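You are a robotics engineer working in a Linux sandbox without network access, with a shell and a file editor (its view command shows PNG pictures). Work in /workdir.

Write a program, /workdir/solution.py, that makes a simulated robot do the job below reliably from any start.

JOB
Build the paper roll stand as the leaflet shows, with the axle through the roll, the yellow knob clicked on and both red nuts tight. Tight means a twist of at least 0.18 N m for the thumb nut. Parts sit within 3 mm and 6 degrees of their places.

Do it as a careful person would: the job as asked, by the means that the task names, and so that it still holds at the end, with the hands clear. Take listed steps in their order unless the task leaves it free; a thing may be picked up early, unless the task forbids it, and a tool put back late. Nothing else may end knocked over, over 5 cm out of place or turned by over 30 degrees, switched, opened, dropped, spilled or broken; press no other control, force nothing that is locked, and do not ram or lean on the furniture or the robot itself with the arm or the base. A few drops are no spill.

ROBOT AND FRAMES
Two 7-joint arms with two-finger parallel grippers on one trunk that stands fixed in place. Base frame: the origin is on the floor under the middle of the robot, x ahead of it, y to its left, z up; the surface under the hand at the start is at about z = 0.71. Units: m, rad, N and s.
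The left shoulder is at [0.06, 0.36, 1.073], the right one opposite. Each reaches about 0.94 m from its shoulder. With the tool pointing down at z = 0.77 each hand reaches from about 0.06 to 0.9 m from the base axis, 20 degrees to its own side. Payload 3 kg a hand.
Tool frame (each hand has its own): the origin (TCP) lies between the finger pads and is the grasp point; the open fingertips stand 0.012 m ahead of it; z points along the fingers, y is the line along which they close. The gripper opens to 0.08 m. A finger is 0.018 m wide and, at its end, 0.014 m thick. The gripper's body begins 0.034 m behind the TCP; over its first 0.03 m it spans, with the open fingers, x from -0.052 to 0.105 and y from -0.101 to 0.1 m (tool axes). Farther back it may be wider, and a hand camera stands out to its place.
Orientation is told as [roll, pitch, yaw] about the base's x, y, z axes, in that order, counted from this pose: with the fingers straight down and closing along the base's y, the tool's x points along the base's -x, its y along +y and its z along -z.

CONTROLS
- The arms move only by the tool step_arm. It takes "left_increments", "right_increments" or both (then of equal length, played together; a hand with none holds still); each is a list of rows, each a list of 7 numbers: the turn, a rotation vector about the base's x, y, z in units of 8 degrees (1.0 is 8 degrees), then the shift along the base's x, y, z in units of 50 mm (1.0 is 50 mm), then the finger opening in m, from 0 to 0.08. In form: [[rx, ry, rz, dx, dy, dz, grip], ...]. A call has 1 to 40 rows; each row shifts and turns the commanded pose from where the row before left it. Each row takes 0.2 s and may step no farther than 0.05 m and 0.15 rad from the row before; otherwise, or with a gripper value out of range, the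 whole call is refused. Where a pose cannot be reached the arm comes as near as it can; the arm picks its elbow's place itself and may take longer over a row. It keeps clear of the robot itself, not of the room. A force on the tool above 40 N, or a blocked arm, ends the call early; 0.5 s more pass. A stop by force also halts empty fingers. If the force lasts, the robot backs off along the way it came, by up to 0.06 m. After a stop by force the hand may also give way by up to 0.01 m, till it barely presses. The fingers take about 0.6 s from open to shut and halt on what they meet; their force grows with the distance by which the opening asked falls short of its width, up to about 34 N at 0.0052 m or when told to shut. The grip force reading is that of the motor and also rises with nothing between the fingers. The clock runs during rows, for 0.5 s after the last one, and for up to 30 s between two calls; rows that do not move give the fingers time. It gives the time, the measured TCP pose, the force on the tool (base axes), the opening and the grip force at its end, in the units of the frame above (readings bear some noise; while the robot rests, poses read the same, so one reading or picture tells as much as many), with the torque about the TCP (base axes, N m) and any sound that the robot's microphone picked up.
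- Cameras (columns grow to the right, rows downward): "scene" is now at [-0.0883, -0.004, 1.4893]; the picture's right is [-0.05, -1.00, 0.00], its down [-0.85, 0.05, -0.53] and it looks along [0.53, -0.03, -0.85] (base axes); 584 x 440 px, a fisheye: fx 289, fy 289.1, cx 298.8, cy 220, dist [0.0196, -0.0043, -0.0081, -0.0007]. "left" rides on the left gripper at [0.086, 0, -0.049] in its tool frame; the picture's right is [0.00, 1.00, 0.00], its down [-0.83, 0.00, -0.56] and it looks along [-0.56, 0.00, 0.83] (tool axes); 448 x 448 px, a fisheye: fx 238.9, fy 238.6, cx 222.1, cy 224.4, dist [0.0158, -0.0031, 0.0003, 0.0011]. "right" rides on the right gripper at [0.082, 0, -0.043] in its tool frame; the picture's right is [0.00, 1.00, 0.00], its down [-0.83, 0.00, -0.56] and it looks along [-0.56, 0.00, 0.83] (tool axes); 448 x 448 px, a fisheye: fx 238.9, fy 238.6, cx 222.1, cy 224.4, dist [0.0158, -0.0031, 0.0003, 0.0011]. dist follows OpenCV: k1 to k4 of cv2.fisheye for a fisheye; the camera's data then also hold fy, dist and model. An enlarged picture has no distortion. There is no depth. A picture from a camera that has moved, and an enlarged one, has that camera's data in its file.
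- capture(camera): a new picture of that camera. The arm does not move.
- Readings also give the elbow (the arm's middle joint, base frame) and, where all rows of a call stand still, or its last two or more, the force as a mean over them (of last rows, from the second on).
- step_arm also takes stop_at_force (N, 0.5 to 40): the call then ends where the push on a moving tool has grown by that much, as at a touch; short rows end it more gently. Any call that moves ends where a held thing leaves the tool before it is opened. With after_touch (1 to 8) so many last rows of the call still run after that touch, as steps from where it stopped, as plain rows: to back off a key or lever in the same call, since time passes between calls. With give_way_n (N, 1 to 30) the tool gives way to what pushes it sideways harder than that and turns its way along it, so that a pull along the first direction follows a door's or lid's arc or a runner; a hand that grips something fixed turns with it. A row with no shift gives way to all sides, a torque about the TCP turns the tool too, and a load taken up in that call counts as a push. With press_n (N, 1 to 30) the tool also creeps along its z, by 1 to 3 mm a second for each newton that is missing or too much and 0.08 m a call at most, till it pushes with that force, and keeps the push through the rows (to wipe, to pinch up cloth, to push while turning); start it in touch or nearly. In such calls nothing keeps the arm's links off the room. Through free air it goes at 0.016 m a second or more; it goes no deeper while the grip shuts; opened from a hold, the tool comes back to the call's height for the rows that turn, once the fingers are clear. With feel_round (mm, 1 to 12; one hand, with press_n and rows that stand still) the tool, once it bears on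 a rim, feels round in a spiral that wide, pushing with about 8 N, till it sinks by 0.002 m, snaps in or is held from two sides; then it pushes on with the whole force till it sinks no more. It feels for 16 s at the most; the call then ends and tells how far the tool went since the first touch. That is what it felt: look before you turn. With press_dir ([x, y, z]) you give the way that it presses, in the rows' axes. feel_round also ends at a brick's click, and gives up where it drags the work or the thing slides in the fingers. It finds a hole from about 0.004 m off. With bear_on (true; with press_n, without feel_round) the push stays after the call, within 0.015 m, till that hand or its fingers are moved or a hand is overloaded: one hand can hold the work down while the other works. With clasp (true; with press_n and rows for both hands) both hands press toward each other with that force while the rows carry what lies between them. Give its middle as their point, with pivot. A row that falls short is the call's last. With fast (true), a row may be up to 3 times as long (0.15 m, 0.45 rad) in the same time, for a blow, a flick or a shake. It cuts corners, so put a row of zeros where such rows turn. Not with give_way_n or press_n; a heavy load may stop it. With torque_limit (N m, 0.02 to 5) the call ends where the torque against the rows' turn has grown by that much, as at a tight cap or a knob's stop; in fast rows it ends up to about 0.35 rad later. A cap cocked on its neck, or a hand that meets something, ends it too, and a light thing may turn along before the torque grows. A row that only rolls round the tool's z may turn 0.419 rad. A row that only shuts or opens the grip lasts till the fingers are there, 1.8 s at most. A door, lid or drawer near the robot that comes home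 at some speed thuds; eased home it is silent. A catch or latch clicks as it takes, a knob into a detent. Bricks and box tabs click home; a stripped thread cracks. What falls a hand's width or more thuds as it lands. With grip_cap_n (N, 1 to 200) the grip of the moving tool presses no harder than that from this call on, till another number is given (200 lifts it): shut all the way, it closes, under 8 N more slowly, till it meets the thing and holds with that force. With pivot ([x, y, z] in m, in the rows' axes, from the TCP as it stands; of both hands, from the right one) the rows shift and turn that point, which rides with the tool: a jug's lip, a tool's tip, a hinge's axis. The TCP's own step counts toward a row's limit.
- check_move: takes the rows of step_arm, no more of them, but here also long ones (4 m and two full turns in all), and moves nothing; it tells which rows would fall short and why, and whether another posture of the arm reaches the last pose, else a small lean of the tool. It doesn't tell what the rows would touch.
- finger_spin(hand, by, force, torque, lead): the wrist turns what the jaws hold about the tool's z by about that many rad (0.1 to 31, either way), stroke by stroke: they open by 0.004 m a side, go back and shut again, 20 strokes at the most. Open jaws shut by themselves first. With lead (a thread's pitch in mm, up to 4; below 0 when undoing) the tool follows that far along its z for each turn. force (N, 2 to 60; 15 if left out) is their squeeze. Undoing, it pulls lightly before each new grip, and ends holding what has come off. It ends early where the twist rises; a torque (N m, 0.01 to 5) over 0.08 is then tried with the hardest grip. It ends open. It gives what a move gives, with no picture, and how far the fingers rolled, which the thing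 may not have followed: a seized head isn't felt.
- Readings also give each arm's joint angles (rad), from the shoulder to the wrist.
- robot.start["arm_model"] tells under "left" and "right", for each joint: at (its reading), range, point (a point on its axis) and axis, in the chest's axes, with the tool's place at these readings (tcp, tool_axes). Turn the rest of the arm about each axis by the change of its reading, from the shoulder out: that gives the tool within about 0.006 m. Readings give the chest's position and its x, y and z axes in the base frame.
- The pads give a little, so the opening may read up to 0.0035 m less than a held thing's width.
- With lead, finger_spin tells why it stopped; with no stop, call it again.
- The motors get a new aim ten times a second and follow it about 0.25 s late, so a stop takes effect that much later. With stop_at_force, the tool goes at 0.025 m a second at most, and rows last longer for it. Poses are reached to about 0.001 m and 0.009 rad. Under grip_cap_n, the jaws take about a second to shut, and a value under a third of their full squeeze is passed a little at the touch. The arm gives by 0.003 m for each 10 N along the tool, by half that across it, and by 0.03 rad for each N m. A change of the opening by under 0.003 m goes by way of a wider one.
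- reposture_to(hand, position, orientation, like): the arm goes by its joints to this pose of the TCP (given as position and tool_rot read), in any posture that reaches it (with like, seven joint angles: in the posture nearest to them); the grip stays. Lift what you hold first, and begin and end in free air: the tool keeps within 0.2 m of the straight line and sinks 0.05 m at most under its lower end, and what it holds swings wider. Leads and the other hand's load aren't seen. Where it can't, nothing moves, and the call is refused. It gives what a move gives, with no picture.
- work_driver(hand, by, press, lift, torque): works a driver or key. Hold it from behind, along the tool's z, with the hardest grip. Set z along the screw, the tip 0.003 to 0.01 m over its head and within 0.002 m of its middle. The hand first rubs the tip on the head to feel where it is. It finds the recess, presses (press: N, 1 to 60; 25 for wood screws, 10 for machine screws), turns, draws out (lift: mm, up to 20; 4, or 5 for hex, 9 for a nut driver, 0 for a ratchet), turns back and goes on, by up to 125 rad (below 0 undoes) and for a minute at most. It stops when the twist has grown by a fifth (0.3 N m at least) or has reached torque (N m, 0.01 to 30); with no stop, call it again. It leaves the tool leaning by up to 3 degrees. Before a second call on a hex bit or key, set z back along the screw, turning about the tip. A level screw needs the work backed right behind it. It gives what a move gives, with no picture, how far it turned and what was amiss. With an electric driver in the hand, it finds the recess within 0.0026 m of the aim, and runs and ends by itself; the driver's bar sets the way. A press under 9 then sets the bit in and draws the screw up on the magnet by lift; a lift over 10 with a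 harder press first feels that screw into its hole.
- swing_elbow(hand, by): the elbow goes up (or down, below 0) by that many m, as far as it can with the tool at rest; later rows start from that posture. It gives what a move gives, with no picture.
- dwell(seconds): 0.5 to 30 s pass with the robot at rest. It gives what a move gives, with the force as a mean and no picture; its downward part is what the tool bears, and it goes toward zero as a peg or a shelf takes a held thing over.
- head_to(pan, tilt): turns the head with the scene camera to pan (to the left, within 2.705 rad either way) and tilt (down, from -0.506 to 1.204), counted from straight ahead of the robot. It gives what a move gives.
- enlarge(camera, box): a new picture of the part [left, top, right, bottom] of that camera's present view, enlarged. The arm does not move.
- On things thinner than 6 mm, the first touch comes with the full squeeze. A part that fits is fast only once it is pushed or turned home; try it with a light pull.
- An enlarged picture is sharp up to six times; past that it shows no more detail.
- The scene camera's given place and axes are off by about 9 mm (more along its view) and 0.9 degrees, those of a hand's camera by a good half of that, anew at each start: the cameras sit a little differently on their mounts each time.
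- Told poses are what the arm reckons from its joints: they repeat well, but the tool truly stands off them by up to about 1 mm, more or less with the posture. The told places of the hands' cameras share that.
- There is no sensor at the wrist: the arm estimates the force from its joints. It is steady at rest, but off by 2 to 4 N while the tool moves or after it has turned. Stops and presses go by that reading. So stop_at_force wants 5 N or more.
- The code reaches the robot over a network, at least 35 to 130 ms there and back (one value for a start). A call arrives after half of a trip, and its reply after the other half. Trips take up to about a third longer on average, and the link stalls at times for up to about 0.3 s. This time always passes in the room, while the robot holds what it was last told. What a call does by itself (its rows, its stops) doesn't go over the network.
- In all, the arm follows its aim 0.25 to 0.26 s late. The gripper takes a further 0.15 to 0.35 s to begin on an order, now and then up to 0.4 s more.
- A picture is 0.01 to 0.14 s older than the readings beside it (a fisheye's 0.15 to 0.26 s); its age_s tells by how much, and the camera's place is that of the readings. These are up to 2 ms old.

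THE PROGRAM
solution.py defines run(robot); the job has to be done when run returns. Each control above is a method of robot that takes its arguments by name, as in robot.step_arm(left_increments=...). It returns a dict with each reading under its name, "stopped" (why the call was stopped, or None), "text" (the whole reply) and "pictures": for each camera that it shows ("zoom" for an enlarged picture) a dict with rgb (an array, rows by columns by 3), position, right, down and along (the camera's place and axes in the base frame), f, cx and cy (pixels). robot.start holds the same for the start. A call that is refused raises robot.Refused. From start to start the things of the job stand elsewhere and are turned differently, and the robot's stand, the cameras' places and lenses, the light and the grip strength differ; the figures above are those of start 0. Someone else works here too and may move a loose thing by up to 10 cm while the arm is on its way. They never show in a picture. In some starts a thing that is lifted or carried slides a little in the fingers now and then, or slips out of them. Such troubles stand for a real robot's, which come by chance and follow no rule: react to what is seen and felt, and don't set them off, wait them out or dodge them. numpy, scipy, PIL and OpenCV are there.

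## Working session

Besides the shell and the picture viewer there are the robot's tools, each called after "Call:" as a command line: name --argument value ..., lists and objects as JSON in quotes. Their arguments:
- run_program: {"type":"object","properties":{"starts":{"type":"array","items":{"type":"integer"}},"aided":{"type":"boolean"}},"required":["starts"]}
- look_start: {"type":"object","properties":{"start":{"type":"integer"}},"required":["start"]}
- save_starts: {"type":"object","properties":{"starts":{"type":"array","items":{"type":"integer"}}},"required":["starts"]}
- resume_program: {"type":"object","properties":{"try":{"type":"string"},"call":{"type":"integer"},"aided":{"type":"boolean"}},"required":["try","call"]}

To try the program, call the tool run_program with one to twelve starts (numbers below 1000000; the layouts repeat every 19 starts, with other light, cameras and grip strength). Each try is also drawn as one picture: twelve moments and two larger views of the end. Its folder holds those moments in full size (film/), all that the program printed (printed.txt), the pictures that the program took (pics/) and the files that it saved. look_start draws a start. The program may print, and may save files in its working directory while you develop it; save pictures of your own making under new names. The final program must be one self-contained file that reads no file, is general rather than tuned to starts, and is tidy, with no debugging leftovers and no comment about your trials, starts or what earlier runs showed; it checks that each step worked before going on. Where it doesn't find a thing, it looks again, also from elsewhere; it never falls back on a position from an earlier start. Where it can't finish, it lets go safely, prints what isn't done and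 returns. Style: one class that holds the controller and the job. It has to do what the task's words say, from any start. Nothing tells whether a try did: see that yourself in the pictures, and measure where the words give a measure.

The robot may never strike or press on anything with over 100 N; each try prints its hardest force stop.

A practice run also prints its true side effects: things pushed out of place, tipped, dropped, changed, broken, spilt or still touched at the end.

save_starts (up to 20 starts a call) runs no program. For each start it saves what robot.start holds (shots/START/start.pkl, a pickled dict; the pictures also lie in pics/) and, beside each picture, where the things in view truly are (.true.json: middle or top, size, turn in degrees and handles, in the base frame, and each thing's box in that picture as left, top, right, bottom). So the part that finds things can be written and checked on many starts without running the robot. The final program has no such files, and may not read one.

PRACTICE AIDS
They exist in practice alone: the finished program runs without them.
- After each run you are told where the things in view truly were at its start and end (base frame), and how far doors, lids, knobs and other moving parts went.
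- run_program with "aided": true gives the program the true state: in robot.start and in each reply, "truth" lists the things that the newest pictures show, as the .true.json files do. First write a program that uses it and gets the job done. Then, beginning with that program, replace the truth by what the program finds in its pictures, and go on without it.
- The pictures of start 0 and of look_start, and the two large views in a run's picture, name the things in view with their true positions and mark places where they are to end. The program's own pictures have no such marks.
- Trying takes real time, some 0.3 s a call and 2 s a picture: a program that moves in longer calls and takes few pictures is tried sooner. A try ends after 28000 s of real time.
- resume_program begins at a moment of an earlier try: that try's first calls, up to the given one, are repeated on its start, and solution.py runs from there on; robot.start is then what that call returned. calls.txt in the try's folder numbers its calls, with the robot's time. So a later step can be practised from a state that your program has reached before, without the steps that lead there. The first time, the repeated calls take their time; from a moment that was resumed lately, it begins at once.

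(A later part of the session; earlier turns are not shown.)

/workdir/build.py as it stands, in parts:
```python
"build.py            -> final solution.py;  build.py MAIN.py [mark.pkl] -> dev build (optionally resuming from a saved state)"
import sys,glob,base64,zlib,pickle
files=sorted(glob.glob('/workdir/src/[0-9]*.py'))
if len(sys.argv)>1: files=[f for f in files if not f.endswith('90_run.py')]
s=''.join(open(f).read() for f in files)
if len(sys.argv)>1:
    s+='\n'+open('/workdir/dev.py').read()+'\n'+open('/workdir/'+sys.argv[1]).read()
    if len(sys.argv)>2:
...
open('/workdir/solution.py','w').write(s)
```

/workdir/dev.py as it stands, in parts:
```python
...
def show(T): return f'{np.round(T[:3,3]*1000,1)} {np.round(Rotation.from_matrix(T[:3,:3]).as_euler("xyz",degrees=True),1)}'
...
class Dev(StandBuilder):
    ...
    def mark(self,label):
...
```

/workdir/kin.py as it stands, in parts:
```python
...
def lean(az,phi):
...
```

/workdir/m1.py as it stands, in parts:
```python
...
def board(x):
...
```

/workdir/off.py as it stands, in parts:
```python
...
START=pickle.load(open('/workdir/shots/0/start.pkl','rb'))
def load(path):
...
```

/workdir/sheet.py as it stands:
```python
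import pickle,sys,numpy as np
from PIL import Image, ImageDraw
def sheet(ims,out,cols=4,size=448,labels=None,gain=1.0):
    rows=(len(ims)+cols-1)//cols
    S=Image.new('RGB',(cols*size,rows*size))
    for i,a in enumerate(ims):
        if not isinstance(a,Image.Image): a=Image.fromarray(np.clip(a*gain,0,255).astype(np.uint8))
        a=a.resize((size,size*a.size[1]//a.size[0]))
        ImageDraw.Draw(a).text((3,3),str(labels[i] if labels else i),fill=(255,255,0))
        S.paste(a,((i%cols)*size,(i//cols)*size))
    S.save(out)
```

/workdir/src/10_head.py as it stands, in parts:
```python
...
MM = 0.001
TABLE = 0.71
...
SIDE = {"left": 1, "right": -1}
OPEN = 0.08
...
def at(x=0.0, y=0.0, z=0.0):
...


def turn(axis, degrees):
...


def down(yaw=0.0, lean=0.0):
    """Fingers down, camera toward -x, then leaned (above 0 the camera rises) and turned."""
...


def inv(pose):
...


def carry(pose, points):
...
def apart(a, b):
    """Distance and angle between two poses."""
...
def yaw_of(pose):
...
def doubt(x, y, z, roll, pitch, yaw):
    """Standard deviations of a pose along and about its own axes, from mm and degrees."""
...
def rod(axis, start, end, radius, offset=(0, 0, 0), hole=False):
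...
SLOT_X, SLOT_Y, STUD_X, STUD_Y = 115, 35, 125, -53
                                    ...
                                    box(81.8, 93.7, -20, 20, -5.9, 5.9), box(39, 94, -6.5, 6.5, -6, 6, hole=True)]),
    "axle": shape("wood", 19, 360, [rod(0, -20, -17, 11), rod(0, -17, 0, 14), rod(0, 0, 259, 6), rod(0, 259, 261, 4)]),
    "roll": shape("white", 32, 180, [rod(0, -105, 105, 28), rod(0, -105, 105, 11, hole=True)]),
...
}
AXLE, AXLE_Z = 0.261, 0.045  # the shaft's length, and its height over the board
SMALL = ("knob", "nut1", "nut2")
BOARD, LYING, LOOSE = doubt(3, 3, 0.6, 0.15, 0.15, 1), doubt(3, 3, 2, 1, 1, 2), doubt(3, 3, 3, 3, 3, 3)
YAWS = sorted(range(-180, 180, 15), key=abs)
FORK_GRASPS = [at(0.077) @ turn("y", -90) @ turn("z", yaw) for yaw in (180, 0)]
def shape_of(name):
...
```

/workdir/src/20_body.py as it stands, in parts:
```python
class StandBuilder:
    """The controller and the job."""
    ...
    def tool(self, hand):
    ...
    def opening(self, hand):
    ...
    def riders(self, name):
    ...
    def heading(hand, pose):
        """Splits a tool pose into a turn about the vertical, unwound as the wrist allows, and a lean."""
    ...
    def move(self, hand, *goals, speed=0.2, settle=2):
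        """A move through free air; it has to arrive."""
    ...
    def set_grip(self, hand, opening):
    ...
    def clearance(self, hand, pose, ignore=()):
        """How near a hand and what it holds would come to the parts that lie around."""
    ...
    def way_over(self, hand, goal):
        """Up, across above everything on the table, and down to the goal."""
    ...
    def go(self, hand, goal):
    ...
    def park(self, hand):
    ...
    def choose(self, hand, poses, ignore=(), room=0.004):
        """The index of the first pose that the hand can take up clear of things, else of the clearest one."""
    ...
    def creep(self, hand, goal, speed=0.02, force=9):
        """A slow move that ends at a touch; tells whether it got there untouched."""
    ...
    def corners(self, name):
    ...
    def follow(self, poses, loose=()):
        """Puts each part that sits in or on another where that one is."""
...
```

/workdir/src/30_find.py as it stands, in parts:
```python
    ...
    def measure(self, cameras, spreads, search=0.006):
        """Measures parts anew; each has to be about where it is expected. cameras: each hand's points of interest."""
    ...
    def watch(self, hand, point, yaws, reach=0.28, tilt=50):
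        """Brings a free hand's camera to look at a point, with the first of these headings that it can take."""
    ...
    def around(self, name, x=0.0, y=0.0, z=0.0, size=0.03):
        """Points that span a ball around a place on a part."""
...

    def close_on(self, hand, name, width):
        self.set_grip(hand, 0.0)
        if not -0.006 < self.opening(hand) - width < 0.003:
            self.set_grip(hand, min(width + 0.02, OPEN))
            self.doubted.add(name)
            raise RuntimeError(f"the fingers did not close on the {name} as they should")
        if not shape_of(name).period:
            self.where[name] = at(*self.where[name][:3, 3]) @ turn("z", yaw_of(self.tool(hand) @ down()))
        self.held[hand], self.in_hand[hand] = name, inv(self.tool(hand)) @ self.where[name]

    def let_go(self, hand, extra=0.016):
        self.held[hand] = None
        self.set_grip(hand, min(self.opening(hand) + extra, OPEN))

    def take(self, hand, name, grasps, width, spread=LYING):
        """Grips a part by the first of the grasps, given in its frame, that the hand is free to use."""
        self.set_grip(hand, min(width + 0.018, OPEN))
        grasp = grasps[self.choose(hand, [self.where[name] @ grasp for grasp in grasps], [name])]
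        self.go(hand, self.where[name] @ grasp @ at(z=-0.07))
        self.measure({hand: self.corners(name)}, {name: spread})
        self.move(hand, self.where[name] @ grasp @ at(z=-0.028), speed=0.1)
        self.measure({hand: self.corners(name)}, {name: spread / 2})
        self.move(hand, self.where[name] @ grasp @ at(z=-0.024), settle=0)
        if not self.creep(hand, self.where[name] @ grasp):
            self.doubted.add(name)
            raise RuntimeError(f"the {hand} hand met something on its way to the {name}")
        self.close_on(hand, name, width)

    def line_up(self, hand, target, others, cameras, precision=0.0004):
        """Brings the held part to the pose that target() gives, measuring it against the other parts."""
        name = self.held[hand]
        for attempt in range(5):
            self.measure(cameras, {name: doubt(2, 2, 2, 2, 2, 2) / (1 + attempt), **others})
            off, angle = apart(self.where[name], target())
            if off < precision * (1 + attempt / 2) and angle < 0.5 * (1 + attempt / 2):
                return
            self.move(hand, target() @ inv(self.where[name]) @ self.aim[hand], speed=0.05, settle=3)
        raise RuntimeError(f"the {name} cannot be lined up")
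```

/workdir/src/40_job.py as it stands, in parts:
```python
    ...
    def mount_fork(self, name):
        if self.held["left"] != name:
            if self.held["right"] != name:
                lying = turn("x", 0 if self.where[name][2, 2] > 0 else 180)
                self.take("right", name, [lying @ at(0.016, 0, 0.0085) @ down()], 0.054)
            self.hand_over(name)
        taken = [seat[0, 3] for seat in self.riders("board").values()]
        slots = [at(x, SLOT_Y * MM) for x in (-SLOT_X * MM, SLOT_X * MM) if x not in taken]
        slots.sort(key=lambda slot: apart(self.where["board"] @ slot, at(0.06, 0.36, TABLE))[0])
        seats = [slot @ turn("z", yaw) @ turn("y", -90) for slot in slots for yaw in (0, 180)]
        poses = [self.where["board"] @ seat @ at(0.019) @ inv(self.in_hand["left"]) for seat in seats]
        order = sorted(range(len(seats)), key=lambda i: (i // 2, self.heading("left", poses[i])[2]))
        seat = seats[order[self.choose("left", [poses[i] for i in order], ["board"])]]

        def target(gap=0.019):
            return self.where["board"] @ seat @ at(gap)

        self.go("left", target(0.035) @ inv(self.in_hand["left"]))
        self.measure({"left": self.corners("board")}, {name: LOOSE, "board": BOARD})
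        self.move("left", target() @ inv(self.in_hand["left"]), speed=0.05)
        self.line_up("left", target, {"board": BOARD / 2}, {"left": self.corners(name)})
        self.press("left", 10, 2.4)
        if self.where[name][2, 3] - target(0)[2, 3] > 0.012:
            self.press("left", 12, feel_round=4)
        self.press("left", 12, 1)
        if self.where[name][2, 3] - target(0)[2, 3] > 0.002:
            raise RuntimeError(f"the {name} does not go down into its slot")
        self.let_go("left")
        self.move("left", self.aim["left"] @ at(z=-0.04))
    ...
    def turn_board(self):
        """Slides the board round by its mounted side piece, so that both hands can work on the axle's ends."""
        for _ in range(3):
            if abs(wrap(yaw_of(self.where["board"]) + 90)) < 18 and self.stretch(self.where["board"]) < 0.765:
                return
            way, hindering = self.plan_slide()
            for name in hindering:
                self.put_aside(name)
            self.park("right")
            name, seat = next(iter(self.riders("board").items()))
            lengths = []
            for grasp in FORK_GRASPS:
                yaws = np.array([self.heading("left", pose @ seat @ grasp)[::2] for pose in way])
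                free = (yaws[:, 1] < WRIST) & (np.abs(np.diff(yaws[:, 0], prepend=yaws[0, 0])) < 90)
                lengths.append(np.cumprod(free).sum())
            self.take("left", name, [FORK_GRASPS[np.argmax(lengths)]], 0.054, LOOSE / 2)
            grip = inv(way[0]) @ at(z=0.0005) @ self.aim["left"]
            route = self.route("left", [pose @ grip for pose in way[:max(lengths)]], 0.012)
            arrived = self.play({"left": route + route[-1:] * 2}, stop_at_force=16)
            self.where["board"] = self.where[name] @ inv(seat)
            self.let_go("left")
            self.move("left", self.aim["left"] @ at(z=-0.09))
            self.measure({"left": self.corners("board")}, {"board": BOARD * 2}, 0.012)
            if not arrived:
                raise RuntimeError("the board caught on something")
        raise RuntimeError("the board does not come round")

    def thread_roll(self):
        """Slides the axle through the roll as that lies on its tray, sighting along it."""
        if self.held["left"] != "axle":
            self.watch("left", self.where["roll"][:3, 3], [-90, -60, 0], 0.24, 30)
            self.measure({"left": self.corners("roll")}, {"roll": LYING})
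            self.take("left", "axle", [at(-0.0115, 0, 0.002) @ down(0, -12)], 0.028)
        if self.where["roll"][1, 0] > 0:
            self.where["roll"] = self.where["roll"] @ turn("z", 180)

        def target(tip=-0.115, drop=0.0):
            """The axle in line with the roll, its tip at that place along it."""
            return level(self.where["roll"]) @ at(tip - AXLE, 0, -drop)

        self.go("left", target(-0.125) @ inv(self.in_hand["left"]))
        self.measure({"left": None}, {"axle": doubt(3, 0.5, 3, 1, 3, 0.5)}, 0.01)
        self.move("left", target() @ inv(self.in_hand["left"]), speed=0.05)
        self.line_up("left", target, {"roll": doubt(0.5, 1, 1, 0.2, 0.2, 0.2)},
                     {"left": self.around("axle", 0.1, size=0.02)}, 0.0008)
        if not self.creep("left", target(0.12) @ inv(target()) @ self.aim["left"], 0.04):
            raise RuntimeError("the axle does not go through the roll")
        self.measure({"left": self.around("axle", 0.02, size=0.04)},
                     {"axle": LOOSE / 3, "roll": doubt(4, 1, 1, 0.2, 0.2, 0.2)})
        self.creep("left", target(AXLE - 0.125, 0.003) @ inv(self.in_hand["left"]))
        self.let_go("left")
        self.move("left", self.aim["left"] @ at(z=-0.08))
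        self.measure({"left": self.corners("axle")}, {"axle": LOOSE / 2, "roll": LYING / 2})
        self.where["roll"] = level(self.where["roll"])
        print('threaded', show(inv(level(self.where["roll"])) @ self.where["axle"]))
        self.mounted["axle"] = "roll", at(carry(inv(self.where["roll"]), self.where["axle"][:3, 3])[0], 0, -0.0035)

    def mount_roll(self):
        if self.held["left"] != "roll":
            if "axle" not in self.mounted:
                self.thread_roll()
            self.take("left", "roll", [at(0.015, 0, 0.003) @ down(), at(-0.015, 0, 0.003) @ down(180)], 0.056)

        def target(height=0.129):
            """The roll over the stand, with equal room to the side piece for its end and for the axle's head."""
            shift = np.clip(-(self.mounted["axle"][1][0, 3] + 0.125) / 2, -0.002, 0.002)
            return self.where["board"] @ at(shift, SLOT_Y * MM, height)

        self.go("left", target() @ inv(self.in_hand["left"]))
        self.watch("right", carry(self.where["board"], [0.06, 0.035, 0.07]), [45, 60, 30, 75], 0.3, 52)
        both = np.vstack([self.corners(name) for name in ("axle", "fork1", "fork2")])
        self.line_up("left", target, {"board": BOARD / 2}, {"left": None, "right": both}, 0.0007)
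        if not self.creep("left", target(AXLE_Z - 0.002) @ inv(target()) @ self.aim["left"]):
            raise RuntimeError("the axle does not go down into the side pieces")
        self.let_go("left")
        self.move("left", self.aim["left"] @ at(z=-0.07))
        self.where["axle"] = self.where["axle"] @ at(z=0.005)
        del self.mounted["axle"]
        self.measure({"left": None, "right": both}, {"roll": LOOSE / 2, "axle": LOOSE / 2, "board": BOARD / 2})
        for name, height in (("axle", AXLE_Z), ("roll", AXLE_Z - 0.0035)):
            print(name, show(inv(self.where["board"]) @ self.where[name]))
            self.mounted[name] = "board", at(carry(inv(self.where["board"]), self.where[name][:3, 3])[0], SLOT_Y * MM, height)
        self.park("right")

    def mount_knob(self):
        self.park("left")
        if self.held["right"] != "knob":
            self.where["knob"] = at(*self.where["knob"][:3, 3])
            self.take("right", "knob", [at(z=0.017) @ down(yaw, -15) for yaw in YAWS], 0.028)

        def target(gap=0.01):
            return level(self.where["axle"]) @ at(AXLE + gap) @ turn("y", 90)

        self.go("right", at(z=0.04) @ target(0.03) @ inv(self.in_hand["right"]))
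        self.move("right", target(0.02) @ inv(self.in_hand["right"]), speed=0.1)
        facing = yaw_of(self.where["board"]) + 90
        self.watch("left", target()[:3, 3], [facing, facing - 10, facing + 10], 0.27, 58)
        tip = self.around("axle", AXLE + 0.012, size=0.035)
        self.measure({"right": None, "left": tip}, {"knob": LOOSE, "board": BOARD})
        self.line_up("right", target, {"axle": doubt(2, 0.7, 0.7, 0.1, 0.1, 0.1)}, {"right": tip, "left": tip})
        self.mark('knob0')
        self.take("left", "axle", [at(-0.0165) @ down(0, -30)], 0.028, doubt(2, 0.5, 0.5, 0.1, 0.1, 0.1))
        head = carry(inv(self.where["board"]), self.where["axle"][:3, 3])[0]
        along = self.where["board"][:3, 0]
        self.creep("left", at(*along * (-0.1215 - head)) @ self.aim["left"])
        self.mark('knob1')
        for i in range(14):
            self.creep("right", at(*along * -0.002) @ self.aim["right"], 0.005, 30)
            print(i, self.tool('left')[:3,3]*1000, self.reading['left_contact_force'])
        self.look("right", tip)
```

View /workdir/runs/014_start0/film.png

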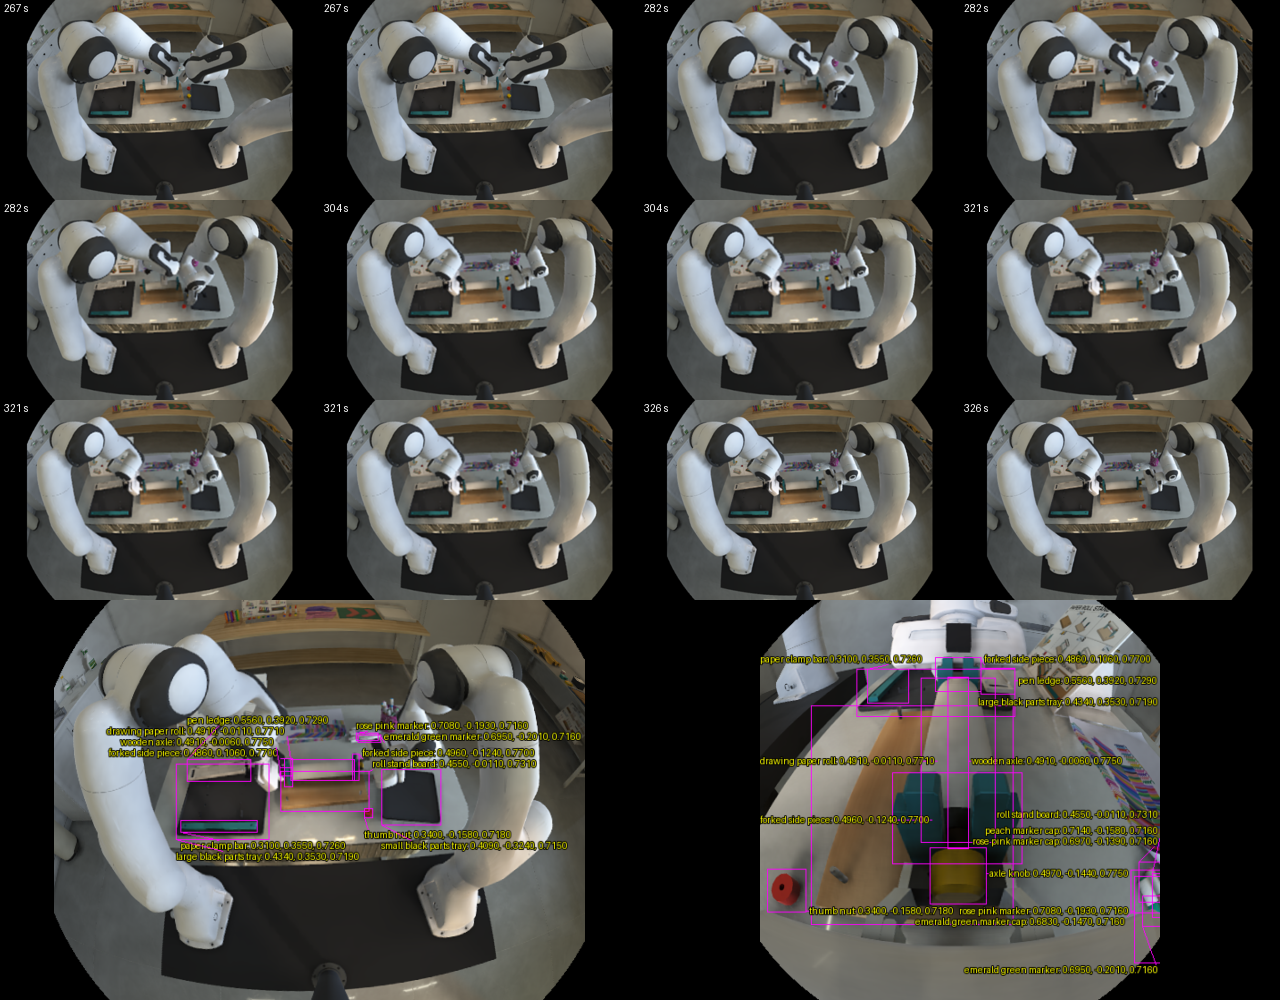

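```bash
cd /workdir && head -12 runs/014_start0/printed.txt | cut -c1-200; ls runs/014_start0/pics runs/014_start0/film; grep -rh "heard" runs/*/printed.txt | cut -c1-220
```

```text
{'left': 'axle', 'right': 'knob'} [153.2  34.   43.9] [148.3  89.9 148.1] [-122.9   34.9   44.3] [ 0.1  0.1 -0.1]
 #193 t=308 step_arm {'stop_at_force': 30} r [ 497.9 -177.6  774. ] F[ 1.  -0.6 -0.2] T[-0.03 -0.02  0.09] o26.7 
0 [485.  130.8 773. ] [1.1, 1.1, 0.4] None
 #194 t=309 step_arm {'stop_at_force': 30} r [ 498.1 -175.5  773.8] F[-1.3  0.5 -0.9] T[ 0.   -0.02 -0.23] o26.7 
1 [485.  130.8 773. ] [0.9, 1.1, 0.4] None
 #195 t=310 step_arm {'stop_at_force': 30} r [ 497.9 -173.4  773.9] F[-0.1  0.   0.9] T[-0.12 -0.13 -0.09] o26.7 
2 [485.  130.8 773. ] [1.0, 0.7, 0.4] None
 #196 t=311 step_arm {'stop_at_force': 30} r [ 498.  -171.9  773.7] F[ 0.  -0.5 -0.3] T[ 0.04  0.02 -0.02] o26.7 
3 [485.  130.8 773. ] [0.9, 0.6, 0.1] None
 #197 t=313 step_arm {'stop_at_force': 30} r [ 498.  -169.9  773.8] F[-0.8  0.   1.9] T[-0.16  0.    0.03] o26.7 
4 [485.  130.8 773. ] [0.9, 0.7, 0.3] None
 #198 t=314 step_arm {'stop_at_force': 30} r [ 498.1 -167.6  773.8] F[ 0.2  1.1 -2.7] T[0.15 0.07 0.01] o26.7 
runs/014_start0/film:
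00_267s.png
01_267s.png
02_282s.png
03_282s.png
04_282s.png
05_304s.png
06_304s.png
07_321s.png
08_321s.png
09_321s.png
10_326s.png
11_326s.png

runs/014_start0/pics:
235_zoom.json
235_zoom.png
241_zoom.json
241_zoom.png
248_zoom.json
248_zoom.png
 #209 t=324 step_arm {'stop_at_force': 30} r [ 497.9 -150.8  774.1] F[-3.6 -2.9 -0.3] T[ 0.18 -0.02 -0.05] o26.7 heard: snap
```

```bash
cd /workdir
python3 - <<'EOF'
import re
p='src/10_head.py'; s=open(p).read()
s=s.replace('rod(0, 0, 259, 6), rod(0, 259, 261, 4)])','rod(0, 0, 260, 6)])')
s=s.replace('AXLE, AXLE_Z = 0.261, 0.045  # the shaft\'s length, and its height over the board',
 'AXLE, AXLE_Z, AXLE_X = 0.261, 0.045, 0.124  # the shaft\'s length and height, and the places of head and knob\nLEDGE_Z, PRONG_Z, STUD_Z = 0.082, 0.094, 0.022  # heights over the board')
open(p,'w').write(s)

p='src/30_find.py'; s=open(p).read()
a=s.index('    def close_on'); 
s=s[:a]+'''    def close_on(self, hand, name, width):
        self.set_grip(hand, 0.0)
        if not -0.006 < self.opening(hand) - width < 0.003:
            self.set_grip(hand, min(width + 0.02, OPEN))
            self.doubted.add(name)
            raise RuntimeError(f"the fingers did not close on the {name} as they should")
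        self.held[hand], self.in_hand[hand] = name, inv(self.tool(hand)) @ self.where[name]

    def let_go(self, hand, extra=0.016):
        self.held[hand] = None
        self.set_grip(hand, min(self.opening(hand) + extra, OPEN))

    def take(self, hand, name, grasp, width, spread=LYING):
        """Grips a part at a grasp given in its frame; of like ways round it picks the handiest free one."""
        self.set_grip(hand, min(width + 0.018, OPEN))
        period = 360 if self.riders(name) else shape_of(name).period or 15
        poses = [self.where[name] @ turn("z", yaw) for yaw in range(0, 360, period)]
        poses.sort(key=lambda pose: abs(self.heading(hand, pose @ grasp)[0] + 45 * SIDE[hand]))
        self.where[name] = poses[self.choose(hand, [pose @ grasp for pose in poses], [name])]
        self.go(hand, self.where[name] @ grasp @ at(z=-0.07))
        self.measure({hand: self.corners(name)}, {name: spread})
        self.move(hand, self.where[name] @ grasp @ at(z=-0.028), speed=0.1)
        self.measure({hand: self.corners(name)}, {name: spread / 2})
        self.move(hand, self.where[name] @ grasp @ at(z=-0.024), settle=0)
        if not self.creep(hand, self.where[name] @ grasp):
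            self.doubted.add(name)
            raise RuntimeError(f"the {hand} hand met something on its way to the {name}")
        self.close_on(hand, name, width)

    def bring(self, hand, target):
        """The tool pose that puts the held part at target."""
        return target @ inv(self.where[self.held[hand]]) @ self.aim[hand]

    def line_up(self, hand, target, spreads, cameras, marks, precision=0.0005):
        """Measures the held part against its seat and moves it until its marks are where target() has them."""
        name = self.held[hand]
        for attempt in range(5):
            if attempt < 3:
                self.measure(cameras, {part: spread / (1 + 2 * attempt) for part, spread in spreads.items()})
            miss = carry(target(), marks) - carry(self.where[name], marks)
            print('   miss', miss * 1000)
            if np.linalg.norm(miss, axis=1).max() < precision * (1 + attempt / 2):
                return
            goal = target() if apart(self.where[name], target())[1] > 0.6 or len(marks) > 1 else (
                at(*miss[0]) @ self.where[name])
            self.move(hand, self.bring(hand, goal), speed=0.05, settle=3)
        raise RuntimeError(f"the {name} cannot be lined up")
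'''
open(p,'w').write(s)

p='src/40_job.py'; s=open(p).read()
s=s.replace('self.take("right", name, [lying @ at(0.016, 0, 0.0085) @ down()], 0.054)','self.take("right", name, lying @ at(0.016, 0, 0.0085) @ down(), 0.054)')
s=s.replace('self.line_up("left", target, {"board": BOARD / 2}, {"left": self.corners(name)})','self.line_up("left", target, {name: HELD, "board": BOARD / 2}, {"left": self.corners(name)}, [[-0.015, 0, 0]])')
s=s.replace('''            self.where[name] = at(*self.where[name][:3, 3])
            self.take("right", name, [at(z=0.016) @ down(yaw) for yaw in YAWS], 0.028)
''','''            self.take("right", name, at(z=0.016) @ down(), 0.028, UPRIGHT)
''')
s=s.replace('[FORK_GRASPS[np.argmax(lengths)]], 0.054','FORK_GRASPS[np.argmax(lengths)], 0.054')
s=s.replace('[at(-0.0115, 0, 0.002) @ down(0, -12)]','at(-0.0115, 0, 0.002) @ down(0, -12)')
s=s.replace('''        self.line_up("left", target, {"roll": doubt(0.5, 1, 1, 0.2, 0.2, 0.2)},
                     {"left": self.around("axle", 0.1, size=0.02)}, 0.0008)''','''        self.line_up("left", target, {"axle": HELD, "roll": doubt(0.5, 1, 1, 0.2, 0.2, 0.2)},
                     {"left": self.around("axle", 0.1, size=0.02)}, [[AXLE, 0, 0]], 0.001)''')
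s=s.replace('[at(0.015, 0, 0.003) @ down(), at(-0.015, 0, 0.003) @ down(180)], 0.056','at(0.015, 0, 0.003) @ down(), 0.056')
s=s.replace('''self.line_up("left", target, {"board": BOARD / 2}, {"left": None, "right": both}, 0.0007)''','''self.line_up("left", target, {"roll": HELD, "board": BOARD / 2}, {"left": None, "right": both}, ENDS, 0.001)''')
a=s.index('    def mount_knob')
s=s[:a]+'''    def mount_knob(self):
        """The left hand holds the axle by its head while the right pushes the knob on."""
        self.park("left")
        if self.held["right"] != "knob":
            self.take("right", "knob", at(z=0.017) @ down(0, -15), 0.028, UPRIGHT)

        def target(gap=0.018):
            return self.where["axle"] @ at(AXLE + gap) @ turn("y", 90) @ turn("z", 0)

        self.go("right", self.bring("right", at(z=0.04) @ target(0.03)))
        self.move("right", self.bring("right", target()), speed=0.1)
        facing = yaw_of(self.where["board"]) + 90
        self.watch("left", target()[:3, 3], [facing, facing - 10, facing + 10], 0.27, 58)
        tip = self.around("axle", AXLE + 0.012, size=0.035)
        self.measure({"right": None, "left": tip}, {"knob": doubt(2, 2, 2, 0.3, 1.5, 0.1), "board": BOARD})
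        self.line_up("right", target, {"knob": doubt(1, 1, 1, 0.3, 1, 0.1), "axle": doubt(2, 0.5, 0.5, 0.1, 0.1, 0.1)},
                     {"right": tip, "left": tip}, [[0, 0, 0]], 0.0007)
        self.take("left", "axle", at(-0.0165) @ down(0, -30), 0.028, doubt(2, 0.5, 0.5, 0.1, 0.1, 0.1))

        def slide(hand, x, **options):
            """Moves what the hand holds along the axle to that place over the board."""
            along = x - carry(inv(self.where["board"]), self.where[self.held[hand]][:3, 3])[0]
            return self.creep(hand, at(*self.where["board"][:3, 0] * along) @ self.aim[hand], **options)

        slide("left", -AXLE_X + 0.001, speed=0.01)
        self.mark('knob1')
        slide("right", AXLE_X - 0.002, speed=0.012, force=15)
        print({k: v for k, v in self.reading.items() if not k.startswith(('left', 'right', 'pic', 'text', 'chest'))})
        clicked = "snap" in self.reading["text"]
        self.let_go("right")
        self.move("right", self.aim["right"] @ at(z=-0.04))
        if clicked:
            slide("left", -AXLE_X, speed=0.01)
        self.let_go("left")
        self.move("left", self.aim["left"] @ at(z=-0.04))
        self.mounted["axle"] = "board", at(-AXLE_X, SLOT_Y * MM, AXLE_Z)
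        self.mounted["knob"] = "board", at(AXLE_X, SLOT_Y * MM, AXLE_Z) @ turn("y", 90)
        self.follow(self.where)
        self.park("right")

    def mount_ledge(self):
        if self.held["left"] != "ledge":
            self.take("left", "ledge", at(-0.025, 0, 0.014) @ down(), 0.058)
        forks = sorted(("fork1", "fork2"), key=lambda name: self.mounted[name][1][0, 3])

        def target(height=PRONG_Z + 0.005):
            """The ledge with its windows over the prongs, however the side pieces lean."""
            left, right = (carry(self.where[name], [PRONG_Z, 0, 0]) for name in forks)
            yaw = np.degrees(np.arctan2(*(right - left)[1::-1]))
            return at(*((left + right) / 2 + [0, 0, height - PRONG_Z])) @ turn("z", yaw)

        self.go("left", self.bring("left", target(PRONG_Z + 0.02)))
        self.watch("right", carry(self.where["board"], [0.1, 0.035, 0.08]), [45, 60, 30, 75], 0.27, 52)
        self.measure({"left": None, "right": None}, {"ledge": LOOSE, "board": BOARD})
        self.move("left", self.bring("left", target()), speed=0.05)
        leaning = doubt(0.3, 0.5, 0.5, 0.3, 0.7, 0.3)
        self.line_up("left", target, {"ledge": HELD, "fork1": leaning, "fork2": leaning},
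                     {"left": None, "right": self.around(forks[1], 0.07, size=0.05)}, ENDS, 0.0008)
        self.mark('ledge1')
        self.creep("left", at(z=LEDGE_Z - PRONG_Z - 0.006) @ self.aim["left"], 0.01, 6)
        self.let_go("left")
        self.move("left", self.aim["left"] @ at(z=-0.07))
        self.measure({"left": None, "right": None}, {"ledge": LOOSE / 2, "board": BOARD / 2})
        print('ledge', show(inv(self.where["board"]) @ self.where["ledge"]))
        self.mounted["ledge"] = "board", at(0, SLOT_Y * MM, LEDGE_Z)

    def mount_bar(self):
        """Held by its end, clear of the stand, the bar goes over the far stud first and then over the near one."""
        far, near = [[STUD_X * MM, 0, 0]], [[-STUD_X * MM, 0, 0]]
        if self.held["left"] != "bar":
            self.take("left", "bar", at(-0.137, 0, 0.011) @ down(180, 50), 0.022)

        def target(height=STUD_Z + 0.004, tilt=1.5):
            return self.where["board"] @ at(STUD_X * MM, STUD_Y * MM, height) @ turn("y", tilt) @ at(-STUD_X * MM)

        self.go("left", self.bring("left", target(STUD_Z + 0.03)))
        self.watch("right", carry(target(), far[0]), [45, 60, 30, 75], 0.2, 40)
        self.measure({"left": None, "right": None}, {"bar": LOOSE, "board": BOARD}, 0.01)
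        self.move("left", self.bring("left", target(STUD_Z + 0.012)), speed=0.05)
        self.mark('bar1')
        cameras = {"left": None, "right": self.around("bar", 0.12, size=0.035)}
        self.line_up("left", lambda: target(STUD_Z + 0.008), {"bar": HELD, "board": BOARD / 2}, cameras, far)
        self.creep("left", at(z=-0.012) @ self.aim["left"], 0.01, 6)
        self.line_up("left", lambda: target(STUD_Z - 0.004), {"bar": HELD / 2, "board": BOARD / 2}, cameras, near)
        self.creep("left", at(z=-0.008) @ self.aim["left"], 0.01, 6)
        self.creep("left", self.bring("left", target(0.0045, 0.5)), 0.01, 6)
        self.let_go("left", 0.01)
        self.move("left", self.aim["left"] @ at(z=-0.05))
        self.where["bar"] = target(0, 0)
        self.measure({"left": None, "right": None}, {"bar": LOOSE / 2, "board": BOARD / 2})
        print('bar', show(inv(self.where["board"]) @ self.where["bar"]))
        self.mounted["bar"] = "board", at(0, STUD_Y * MM)
        self.park("left")
'''
open(p,'w').write(s)
p='src/10_head.py'; s=open(p).read()
s=s.replace('YAWS = ','HELD, UPRIGHT = doubt(2, 2, 2, 2, 2, 2), doubt(3, 3, 0.6, 0.1, 0.1, 0.1)\nENDS = [[-SLOT_X * MM, 0, 0], [SLOT_X * MM, 0, 0]]\nYAWS = ')
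open(p,'w').write(s)
EOF
cat > t.py <<'EOF'
def main(s):
    s.where['knob']=at(*s.where['knob'][:2,3],TABLE)
    s.mount_knob(); s.mark('knob')
    s.mount_ledge(); s.mark('ledge')
    s.mount_bar(); s.mark('bar')
EOF
python3 build.py t.py runs/010_start0/mark_roll.pkl
```

```text
resume at call 169
```

Call:
resume_program --try "010_start0" --call 169

```text
start 0: the program ran to its end; ended at 379 s after 72 calls; force stops 0; side effects: none; picture: runs/015_start0/film.png
truly, at the start (base frame, m): roll stand board middle [0.476, -0.011, 0.731], turned -7.0 degrees; forked side piece middle [0.452, -0.285, 0.72], turned -62.0 degrees; forked side piece middle [0.441, -0.374, 0.72], turned -62.0 degrees; wooden axle middle [0.359, 0.353, 0.729], turned 179.0 degrees; drawing paper roll middle [0.427, 0.353, 0.742], turned 179.0 degrees; pen ledge middle [0.556, 0.392, 0.729], turned 95.0 degrees; paper clamp bar middle [0.309, 0.355, 0.726], turned -91.0 degrees; thumb nut middle [0.34, -0.158, 0.718], turned 0.0 degrees; thumb nut middle [0.489, -0.214, 0.718], turned -143.0 degrees; axle knob middle [0.421, -0.204, 0.72], turned 9.0 degrees; pine green marker cap middle [0.737, -0.291, 0.826], turned -74.0 degrees; small black parts tray middle [0.408, -0.324, 0.715], turned -99.0 degrees; emerald green marker cap middle [0.683, -0.147, 0.716], turned -77.0 degrees; salmon marker cap middle [0.749, -0.28, 0.829], turned -101.0 degrees; rose pink marker cap middle [0.697, -0.139, 0.716], turned -79.0 degrees; yellow marker cap middle [0.762, -0.272, 0.825], turned -96.0 degrees
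truly, at the end (base frame, m): roll stand board middle [0.455, -0.011, 0.731], turned -87.0 degrees; forked side piece middle [0.496, -0.125, 0.769], turned 93.0 degrees; forked side piece middle [0.485, 0.105, 0.769], turned 92.0 degrees; wooden axle middle [0.49, -0.005, 0.775], turned 3.0 degrees; drawing paper roll middle [0.49, -0.011, 0.771], turned -177.0 degrees; pen ledge middle [0.491, -0.01, 0.82], turned -87.0 degrees; paper clamp bar middle [0.31, 0.355, 0.726], turned -91.0 degrees; thumb nut middle [0.34, -0.158, 0.718], turned 0.0 degrees; thumb nut middle [0.489, -0.214, 0.718], turned -143.0 degrees; axle knob middle [0.496, -0.143, 0.775], turned -177.0 degrees; small black parts tray middle [0.409, -0.324, 0.715], turned -99.0 degrees; emerald green marker cap middle [0.683, -0.147, 0.716], turned -77.0 degrees; rose pink marker cap middle [0.697, -0.139, 0.716], turned -79.0 degrees; peach marker cap middle [0.714, -0.158, 0.716], turned -77.0 degrees; cornflower blue marker cap middle [0.726, -0.153, 0.716], turned -142.0 degrees; mauve marker cap middle [0.737, -0.146, 0.716], turned -118.0 degrees
204 t=325 step_arm {'stop_at_force': 15} r [ 496.9 -147.7  773.4] F[-2.6 -4.  -2.6] T[ 0.48 -0.16 -0.56] o26.7 heard: snap
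{'stopped': None, 'time_s': 324.7, 'head pan, tilt': [-0.054, 1.011], 'heard': 'snap'}
 #207 t=328 step_arm {'stop_at_force': 9} l [483.6 132.2 773.8] F[ 0.1 -1.9  1. ] T[-0.06  0.02  0.13] o26.7 
== knob call 211 t=339
 fit 8 #216 v[10] ledge 0.85 [ 0.  -0.8 -1. ] [ 0.4 -0.9  0.4]
 fit 9 #218 v[11] ledge 0.81 [ 0.3 -0.1 -0.5] [-0.2  0.   0. ]
 #220 t=354 step_arm {'stop_at_force': 9} l [558.2 365.3 734.1] F[-0.6  0.4  0.6] T[-0.02 -0.05 -0.01] o75.7 
 fit 10 #226 v[12, 13] ledge 0.79 [ 1.7 -0.5  0.5] [ 1.7 -0.3 -0.2] | board 0.84 [ 2.1  0.5 -1.2] [-0.1 -0.3  0.1]
 fit 11 #229 v[14, 15] ledge 0.76 [ 0.1 -0.2  0.1] [ 0.3 -0.2  0.1] | fork1 0.74 [-0.7 -0.5  0.3] [-0.4 -0.3  0. ] | fork2 0.83 [-0.5  0.1 -0.2] [-0.6 -0.3 -0. ]
   miss [[ 0.99  0.18 -0.97]
 [-0.74  0.1  -1.29]]
 fit 12 #232 v[16, 17] ledge 0.76 [-0.2 -0.   0.1] [ 0.  -0.  -0.1] | fork1 0.73 [ 0. -0. -0.] [-0.   0.1  0. ] | fork2 0.86 [-0.  -0.1 -0.1] [-0.1  0.1 -0.1]
   miss [[ 0.43  0.05  0.3 ]
 [ 0.91  0.07 -1.24]]
 fit 13 #235 v[18, 19] ledge 0.75 [ 0.3  0.2 -0.1] [-0.3  0.1 -0. ] | fork1 0.71 [ 0.  -0.1  0.1] [-0.  -0.2 -0. ] | fork2 0.81 [ 0. -0.  0.] [-0.  -0.1  0. ]
   miss [[-0.57  0.01 -0.24]
 [-0.06  0.03  0.75]]
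== ledge1 call 235 t=371
 #236 t=374 step_arm {'stop_at_force': 6} l [490.4  17.3 825.6] F[-1.9 -0.2  2.2] T[ 0.07 -0.1  -0.19] o57.8 stopped in row 11 (left hand): the force on the tool changed by as much as was asked; the commanded pose now lies on the row's line, as far along as the tool got
 fit 14 #240 v[20, 21] ledge 0.83 [ 0.1 -0.4 -0.7] [0.8 0.1 0.1] | board 0.82 [ 0.3 -0.2 -0.9] [ 0.  -0.1 -0.1]
ledge [ 0.  35.4 81.8] [ 0.5 -0.1 -0.3]
== ledge call 240 t=377
Traceback (most recent call last):
  File "solution.py", line 1201, in main
    s.mount_bar(); s.mark('bar')
    ~~~~~~~~~~~^^
  File "solution.py", line 1110, in mount_bar
    self.take("left", "bar", at(-0.137, 0, 0.011) @ down(180, 50), 0.022)
    ~~~~~~~~~^^^^^^^^^^^^^^^^^^^^^^^^^^^^^^^^^^^^^^^^^^^^^^^^^^^^^^^^^^^^
  File "solution.py", line 826, in take
    self.where[name] = poses[self.choose(hand, [pose @ grasp for pose in poses], [name])]
                             ~~~~~~~~~~~^^^^^^^^^^^^^^^^^^^^^^^^^^^^^^^^^^^^^^^^^^^^^^^^
  File "solution.py", line 469, in choose
    raise RuntimeError(f"the {hand} hand has no way to get there")
RuntimeError: the left hand has no way to get there
```

```bash
cd /workdir && head -24 runs/015_start0/printed.txt | cut -c1-220; cat kin.py | head -60; cat > o6.py <<'EOF'
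exec(open('off.py').read())
s=StandBuilder(types.SimpleNamespace(start=START))
s.__dict__.update(pickle.load(open('runs/015_start0/mark_ledge.pkl','rb')))
s.reading['left_opening']=.04
print(show(s.where['bar']),show(s.where['large tray']))
for f in (0,180):
    p=s.where['bar']@turn('z',f)@at(-0.137, 0, 0.011) @ down(180, 50)
    print(show(p),s.heading('left',p),s.clearance('left',p,['bar'])*1000,s.clearance('left',p,['bar','large tray'])*1000)
    print([show(x) for x in s.way_over('left',p)])
EOF
python3 o6.py; tail -5 runs/015_start0/calls.txt | cut -c1-300
```

```text
 fit 1 #174 v[0] knob 0.68 [ 2.4 -0.5 -1.1] [ 0.  -0.1 -0. ]
 fit 2 #177 v[1] knob 0.65 [0.2 0.1 0.1] [-0. -0.  0.]
 #179 t=287 step_arm {'stop_at_force': 9} r [ 421.7 -202.1  725.8] F[-1.4  1.6 -0.9] T[-0.17 -0.07 -0.09] o46.0 
 fit 3 #187 v[2, 3] knob 0.83 [-1.3 -0.1 -0.8] [ 0.4 -0.1 -0. ] | board 0.78 [-1.9 -0.7  0.2] [0.1 0.2 0.1]
 fit 4 #189 v[4, 5] knob 0.81 [-1.   0.3  0.5] [0.1 0.4 0. ] | axle 0.72 [ 3.6 -0.2  1.2] [-0.  -0.1  0.1]
   miss [[-0.32 -2.04 -0.64]]
 fit 5 #192 v[6, 7] knob 0.78 [ 0.2 -0.2  0.2] [ 0.2 -0.5 -0. ] | axle 0.72 [-0.1 -0.  -0. ] [0. 0. 0.]
   miss [[-0.03  0.35  0.36]]
 fit 6 #197 v[8] axle 0.83 [ 0.7  0.7 -2.9] [-0.   0.  -0.1]
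 fit 7 #199 v[9] axle 0.88 [-0.1 -0.2 -0. ] [ 0. -0. -0.]
 #201 t=318 step_arm {'stop_at_force': 9} l [483.9 132.9 773.4] F[-0.1  0.7 -1.7] T[-0.1  -0.05  0.07] o46.5 
 #203 t=321 step_arm {'stop_at_force': 9} l [483.6 131.8 774. ] F[0.  1.2 0.1] T[-0.06  0.05 -0.05] o26.7 
== knob1 call 203 t=321
 #204 t=325 step_arm {'stop_at_force': 15} r [ 496.9 -147.7  773.4] F[-2.6 -4.  -2.6] T[ 0.48 -0.16 -0.56] o26.7 heard: snap
{'stopped': None, 'time_s': 324.7, 'head pan, tilt': [-0.054, 1.011], 'heard': 'snap'}
 #207 t=328 step_arm {'stop_at_force': 9} l [483.6 132.2 773.8] F[ 0.1 -1.9  1. ] T[-0.06  0.02  0.13] o26.7 
== knob call 211 t=339
 fit 8 #216 v[10] ledge 0.85 [ 0.  -0.8 -1. ] [ 0.4 -0.9  0.4]
 fit 9 #218 v[11] ledge 0.81 [ 0.3 -0.1 -0.5] [-0.2  0.   0. ]
 #220 t=354 step_arm {'stop_at_force': 9} l [558.2 365.3 734.1] F[-0.6  0.4  0.6] T[-0.02 -0.05 -0.01] o75.7 
 fit 10 #226 v[12, 13] ledge 0.79 [ 1.7 -0.5  0.5] [ 1.7 -0.3 -0.2] | board 0.84 [ 2.1  0.5 -1.2] [-0.1 -0.3  0.1]
 fit 11 #229 v[14, 15] ledge 0.76 [ 0.1 -0.2  0.1] [ 0.3 -0.2  0.1] | fork1 0.74 [-0.7 -0.5  0.3] [-0.4 -0.3  0. ] | fork2 0.83 [-0.5  0.1 -0.2] [-0.6 -0.3 -0. ]
   miss [[ 0.99  0.18 -0.97]
 [-0.74  0.1  -1.29]]
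import numpy as np,pickle,json
exec(open('lib0.py').read())
st=pickle.load(open('shots/0/start.pkl','rb')); AM=st['arm_model']; CH=np.array([0,0,1.073])
def rod(a,t):
    K=np.array([[0,-a[2],a[1]],[a[2],0,-a[0]],[-a[1],a[0],0]]); return np.eye(3)+np.sin(t)*K+(1-np.cos(t))*K@K
def fk(h,q):
    m=AM[h]; R=np.eye(3); t=CH.copy(); ax=[];pt=[]
    for a,p,d in zip(np.array(m['axis']),np.array(m['point']),q-np.array(m['at'])):
        a=a/np.linalg.norm(a); ax.append(R@a); pt.append(R@p+t); Q=rod(a,d); t=t+R@(p-Q@p); R=R@Q
    return R@m['tcp']+t,R@np.array(m['tool_axes']).T,np.array(ax),np.array(pt)
def ik(h,p,R,q,it=60):
    lo,hi=np.array(AM[h]['range']).T; lo=lo+.05; hi=hi-.05; q=np.array(q,float); mid=(lo+hi)/2; mid[1]=0; mid[3]=2
    for i in range(it):
        P,Q,ax,pt=fk(h,q); e=np.r_[p-P,.3*cv2.Rodrigues(R@Q.T)[0].ravel()]
        J=np.vstack([np.cross(ax,P-pt).T,.3*ax.T]); Ji=J.T@np.linalg.inv(J@J.T+1e-4*np.eye(6))
        u=(q-mid)/(hi-lo)*2
        dq=Ji@e+(np.eye(7)-Ji@J)@(-.1*u**3-.05*q*[0,0,1,0,0,0,0])*(i<it-15); q=np.clip(q+dq*min(1,.4/abs(dq).max()),lo,hi)
    return q,np.linalg.norm(e),pt
def best(h,p,R):
    out=[]
    for q7 in (-2.5,-.8,1):
        for q5 in (-1,0,1):
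            q,e,pt=ik(h,np.array(p),R,[0,0,0,2,q5,1,q7])
            if e<1e-3:
                lo,hi=np.array(AM[h]['range']).T; out.append((np.min(np.minimum(q-lo,hi-q)),q,pt))
    return max(out,key=lambda o:o[0]) if out else None
def lean(az,phi):
    "tool points down and toward azimuth az, leaning phi, camera on that side (top)"
    return Rz((az+180)*D)@Ry(phi*D)@R0
np.set_printoptions(precision=2,suppress=True,linewidth=150)
[309.  353.9 721.7] [ 0.3 -0.  88.8] [434.7 353.5 709.6] [-0.  -0.  88.8]
[306.3 216.9 732.6] [-179.6  -50.    88.5] (np.float64(-91.28455914788623), array([ 0.87, -0.01,  0.  ]), np.float64(16.133005512863747)) -2.3374186720669274 17.85156840131074
['[493.2  17.6 895.5] [-177.7    0.1   92.3]', '[306.3 216.9 867.6] [-179.6  -50.    88.5]', '[306.3 216.9 732.6] [-179.6  -50.    88.5]']
[311.8 490.9 732.7] [179.6 -50.  -90.8] (np.float64(88.96588494730096), array([-0.87,  0.02,  0.  ]), np.float64(106.50439907659478)) -2.2479089883317047 17.978922633302357
['[493.2  17.6 895.5] [-177.7    0.1   92.3]', '[311.8 490.9 879.5] [179.6 -50.  -90.8]', '[311.8 490.9 732.7] [179.6 -50.  -90.8]']
237 375.4 s step_arm
238 376.7 s step_arm
239 376.8 s capture
240 376.9 s capture
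241 378.6 s step_arm
```

```bash
cd /workdir && sed -i 's/at(-0.137, 0, 0.011) @ down(180, 50)/at(-0.136, 0, 0.0155) @ down(180, 50)/; s/target(0.0045, 0.5)/target(0.0015, 0.2)/' src/40_job.py && python3 - <<'EOF'
p='/workdir/src/30_find.py'; s=open(p).read()
s=s.replace('''        poses.sort(key=lambda pose: abs(self.heading(hand, pose @ grasp)[0] + 45 * SIDE[hand]))
''','''        if not shape_of(name).period:
            poses.sort(key=lambda pose: abs(self.heading(hand, pose @ grasp)[0]))
''')
s=s.replace('''of like ways round it picks the handiest free one.''','''a part that looks alike all round is taken as is handy.''')
open(p,'w').write(s)
p='/workdir/src/40_job.py'; s=open(p).read()
s=s.replace('''            self.take("left", "ledge",''','''            self.point_right("ledge")
            self.take("left", "ledge",''')
s=s.replace('''            self.take("left", "bar",''','''            self.point_right("bar")
            self.take("left", "bar",''')
s=s.replace('''        if self.where["roll"][1, 0] > 0:
            self.where["roll"] = self.where["roll"] @ turn("z", 180)
''','''        self.point_right("roll")
''')
s=s.replace('''    def thread_roll(self):''','''    def point_right(self, name):
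        """Counts a part whose ends are alike as pointing the way the board does."""
        if self.where[name][1, 0] > 0:
            self.where[name] = self.where[name] @ turn("z", 180)

    def thread_roll(self):''')
open(p,'w').write(s)
EOF
cat > t.py <<'EOF'
def main(s):
    s.mount_bar(); s.mark('bar')
EOF
python3 build.py t.py runs/015_start0/mark_ledge.pkl
```

```text
resume at call 240
```

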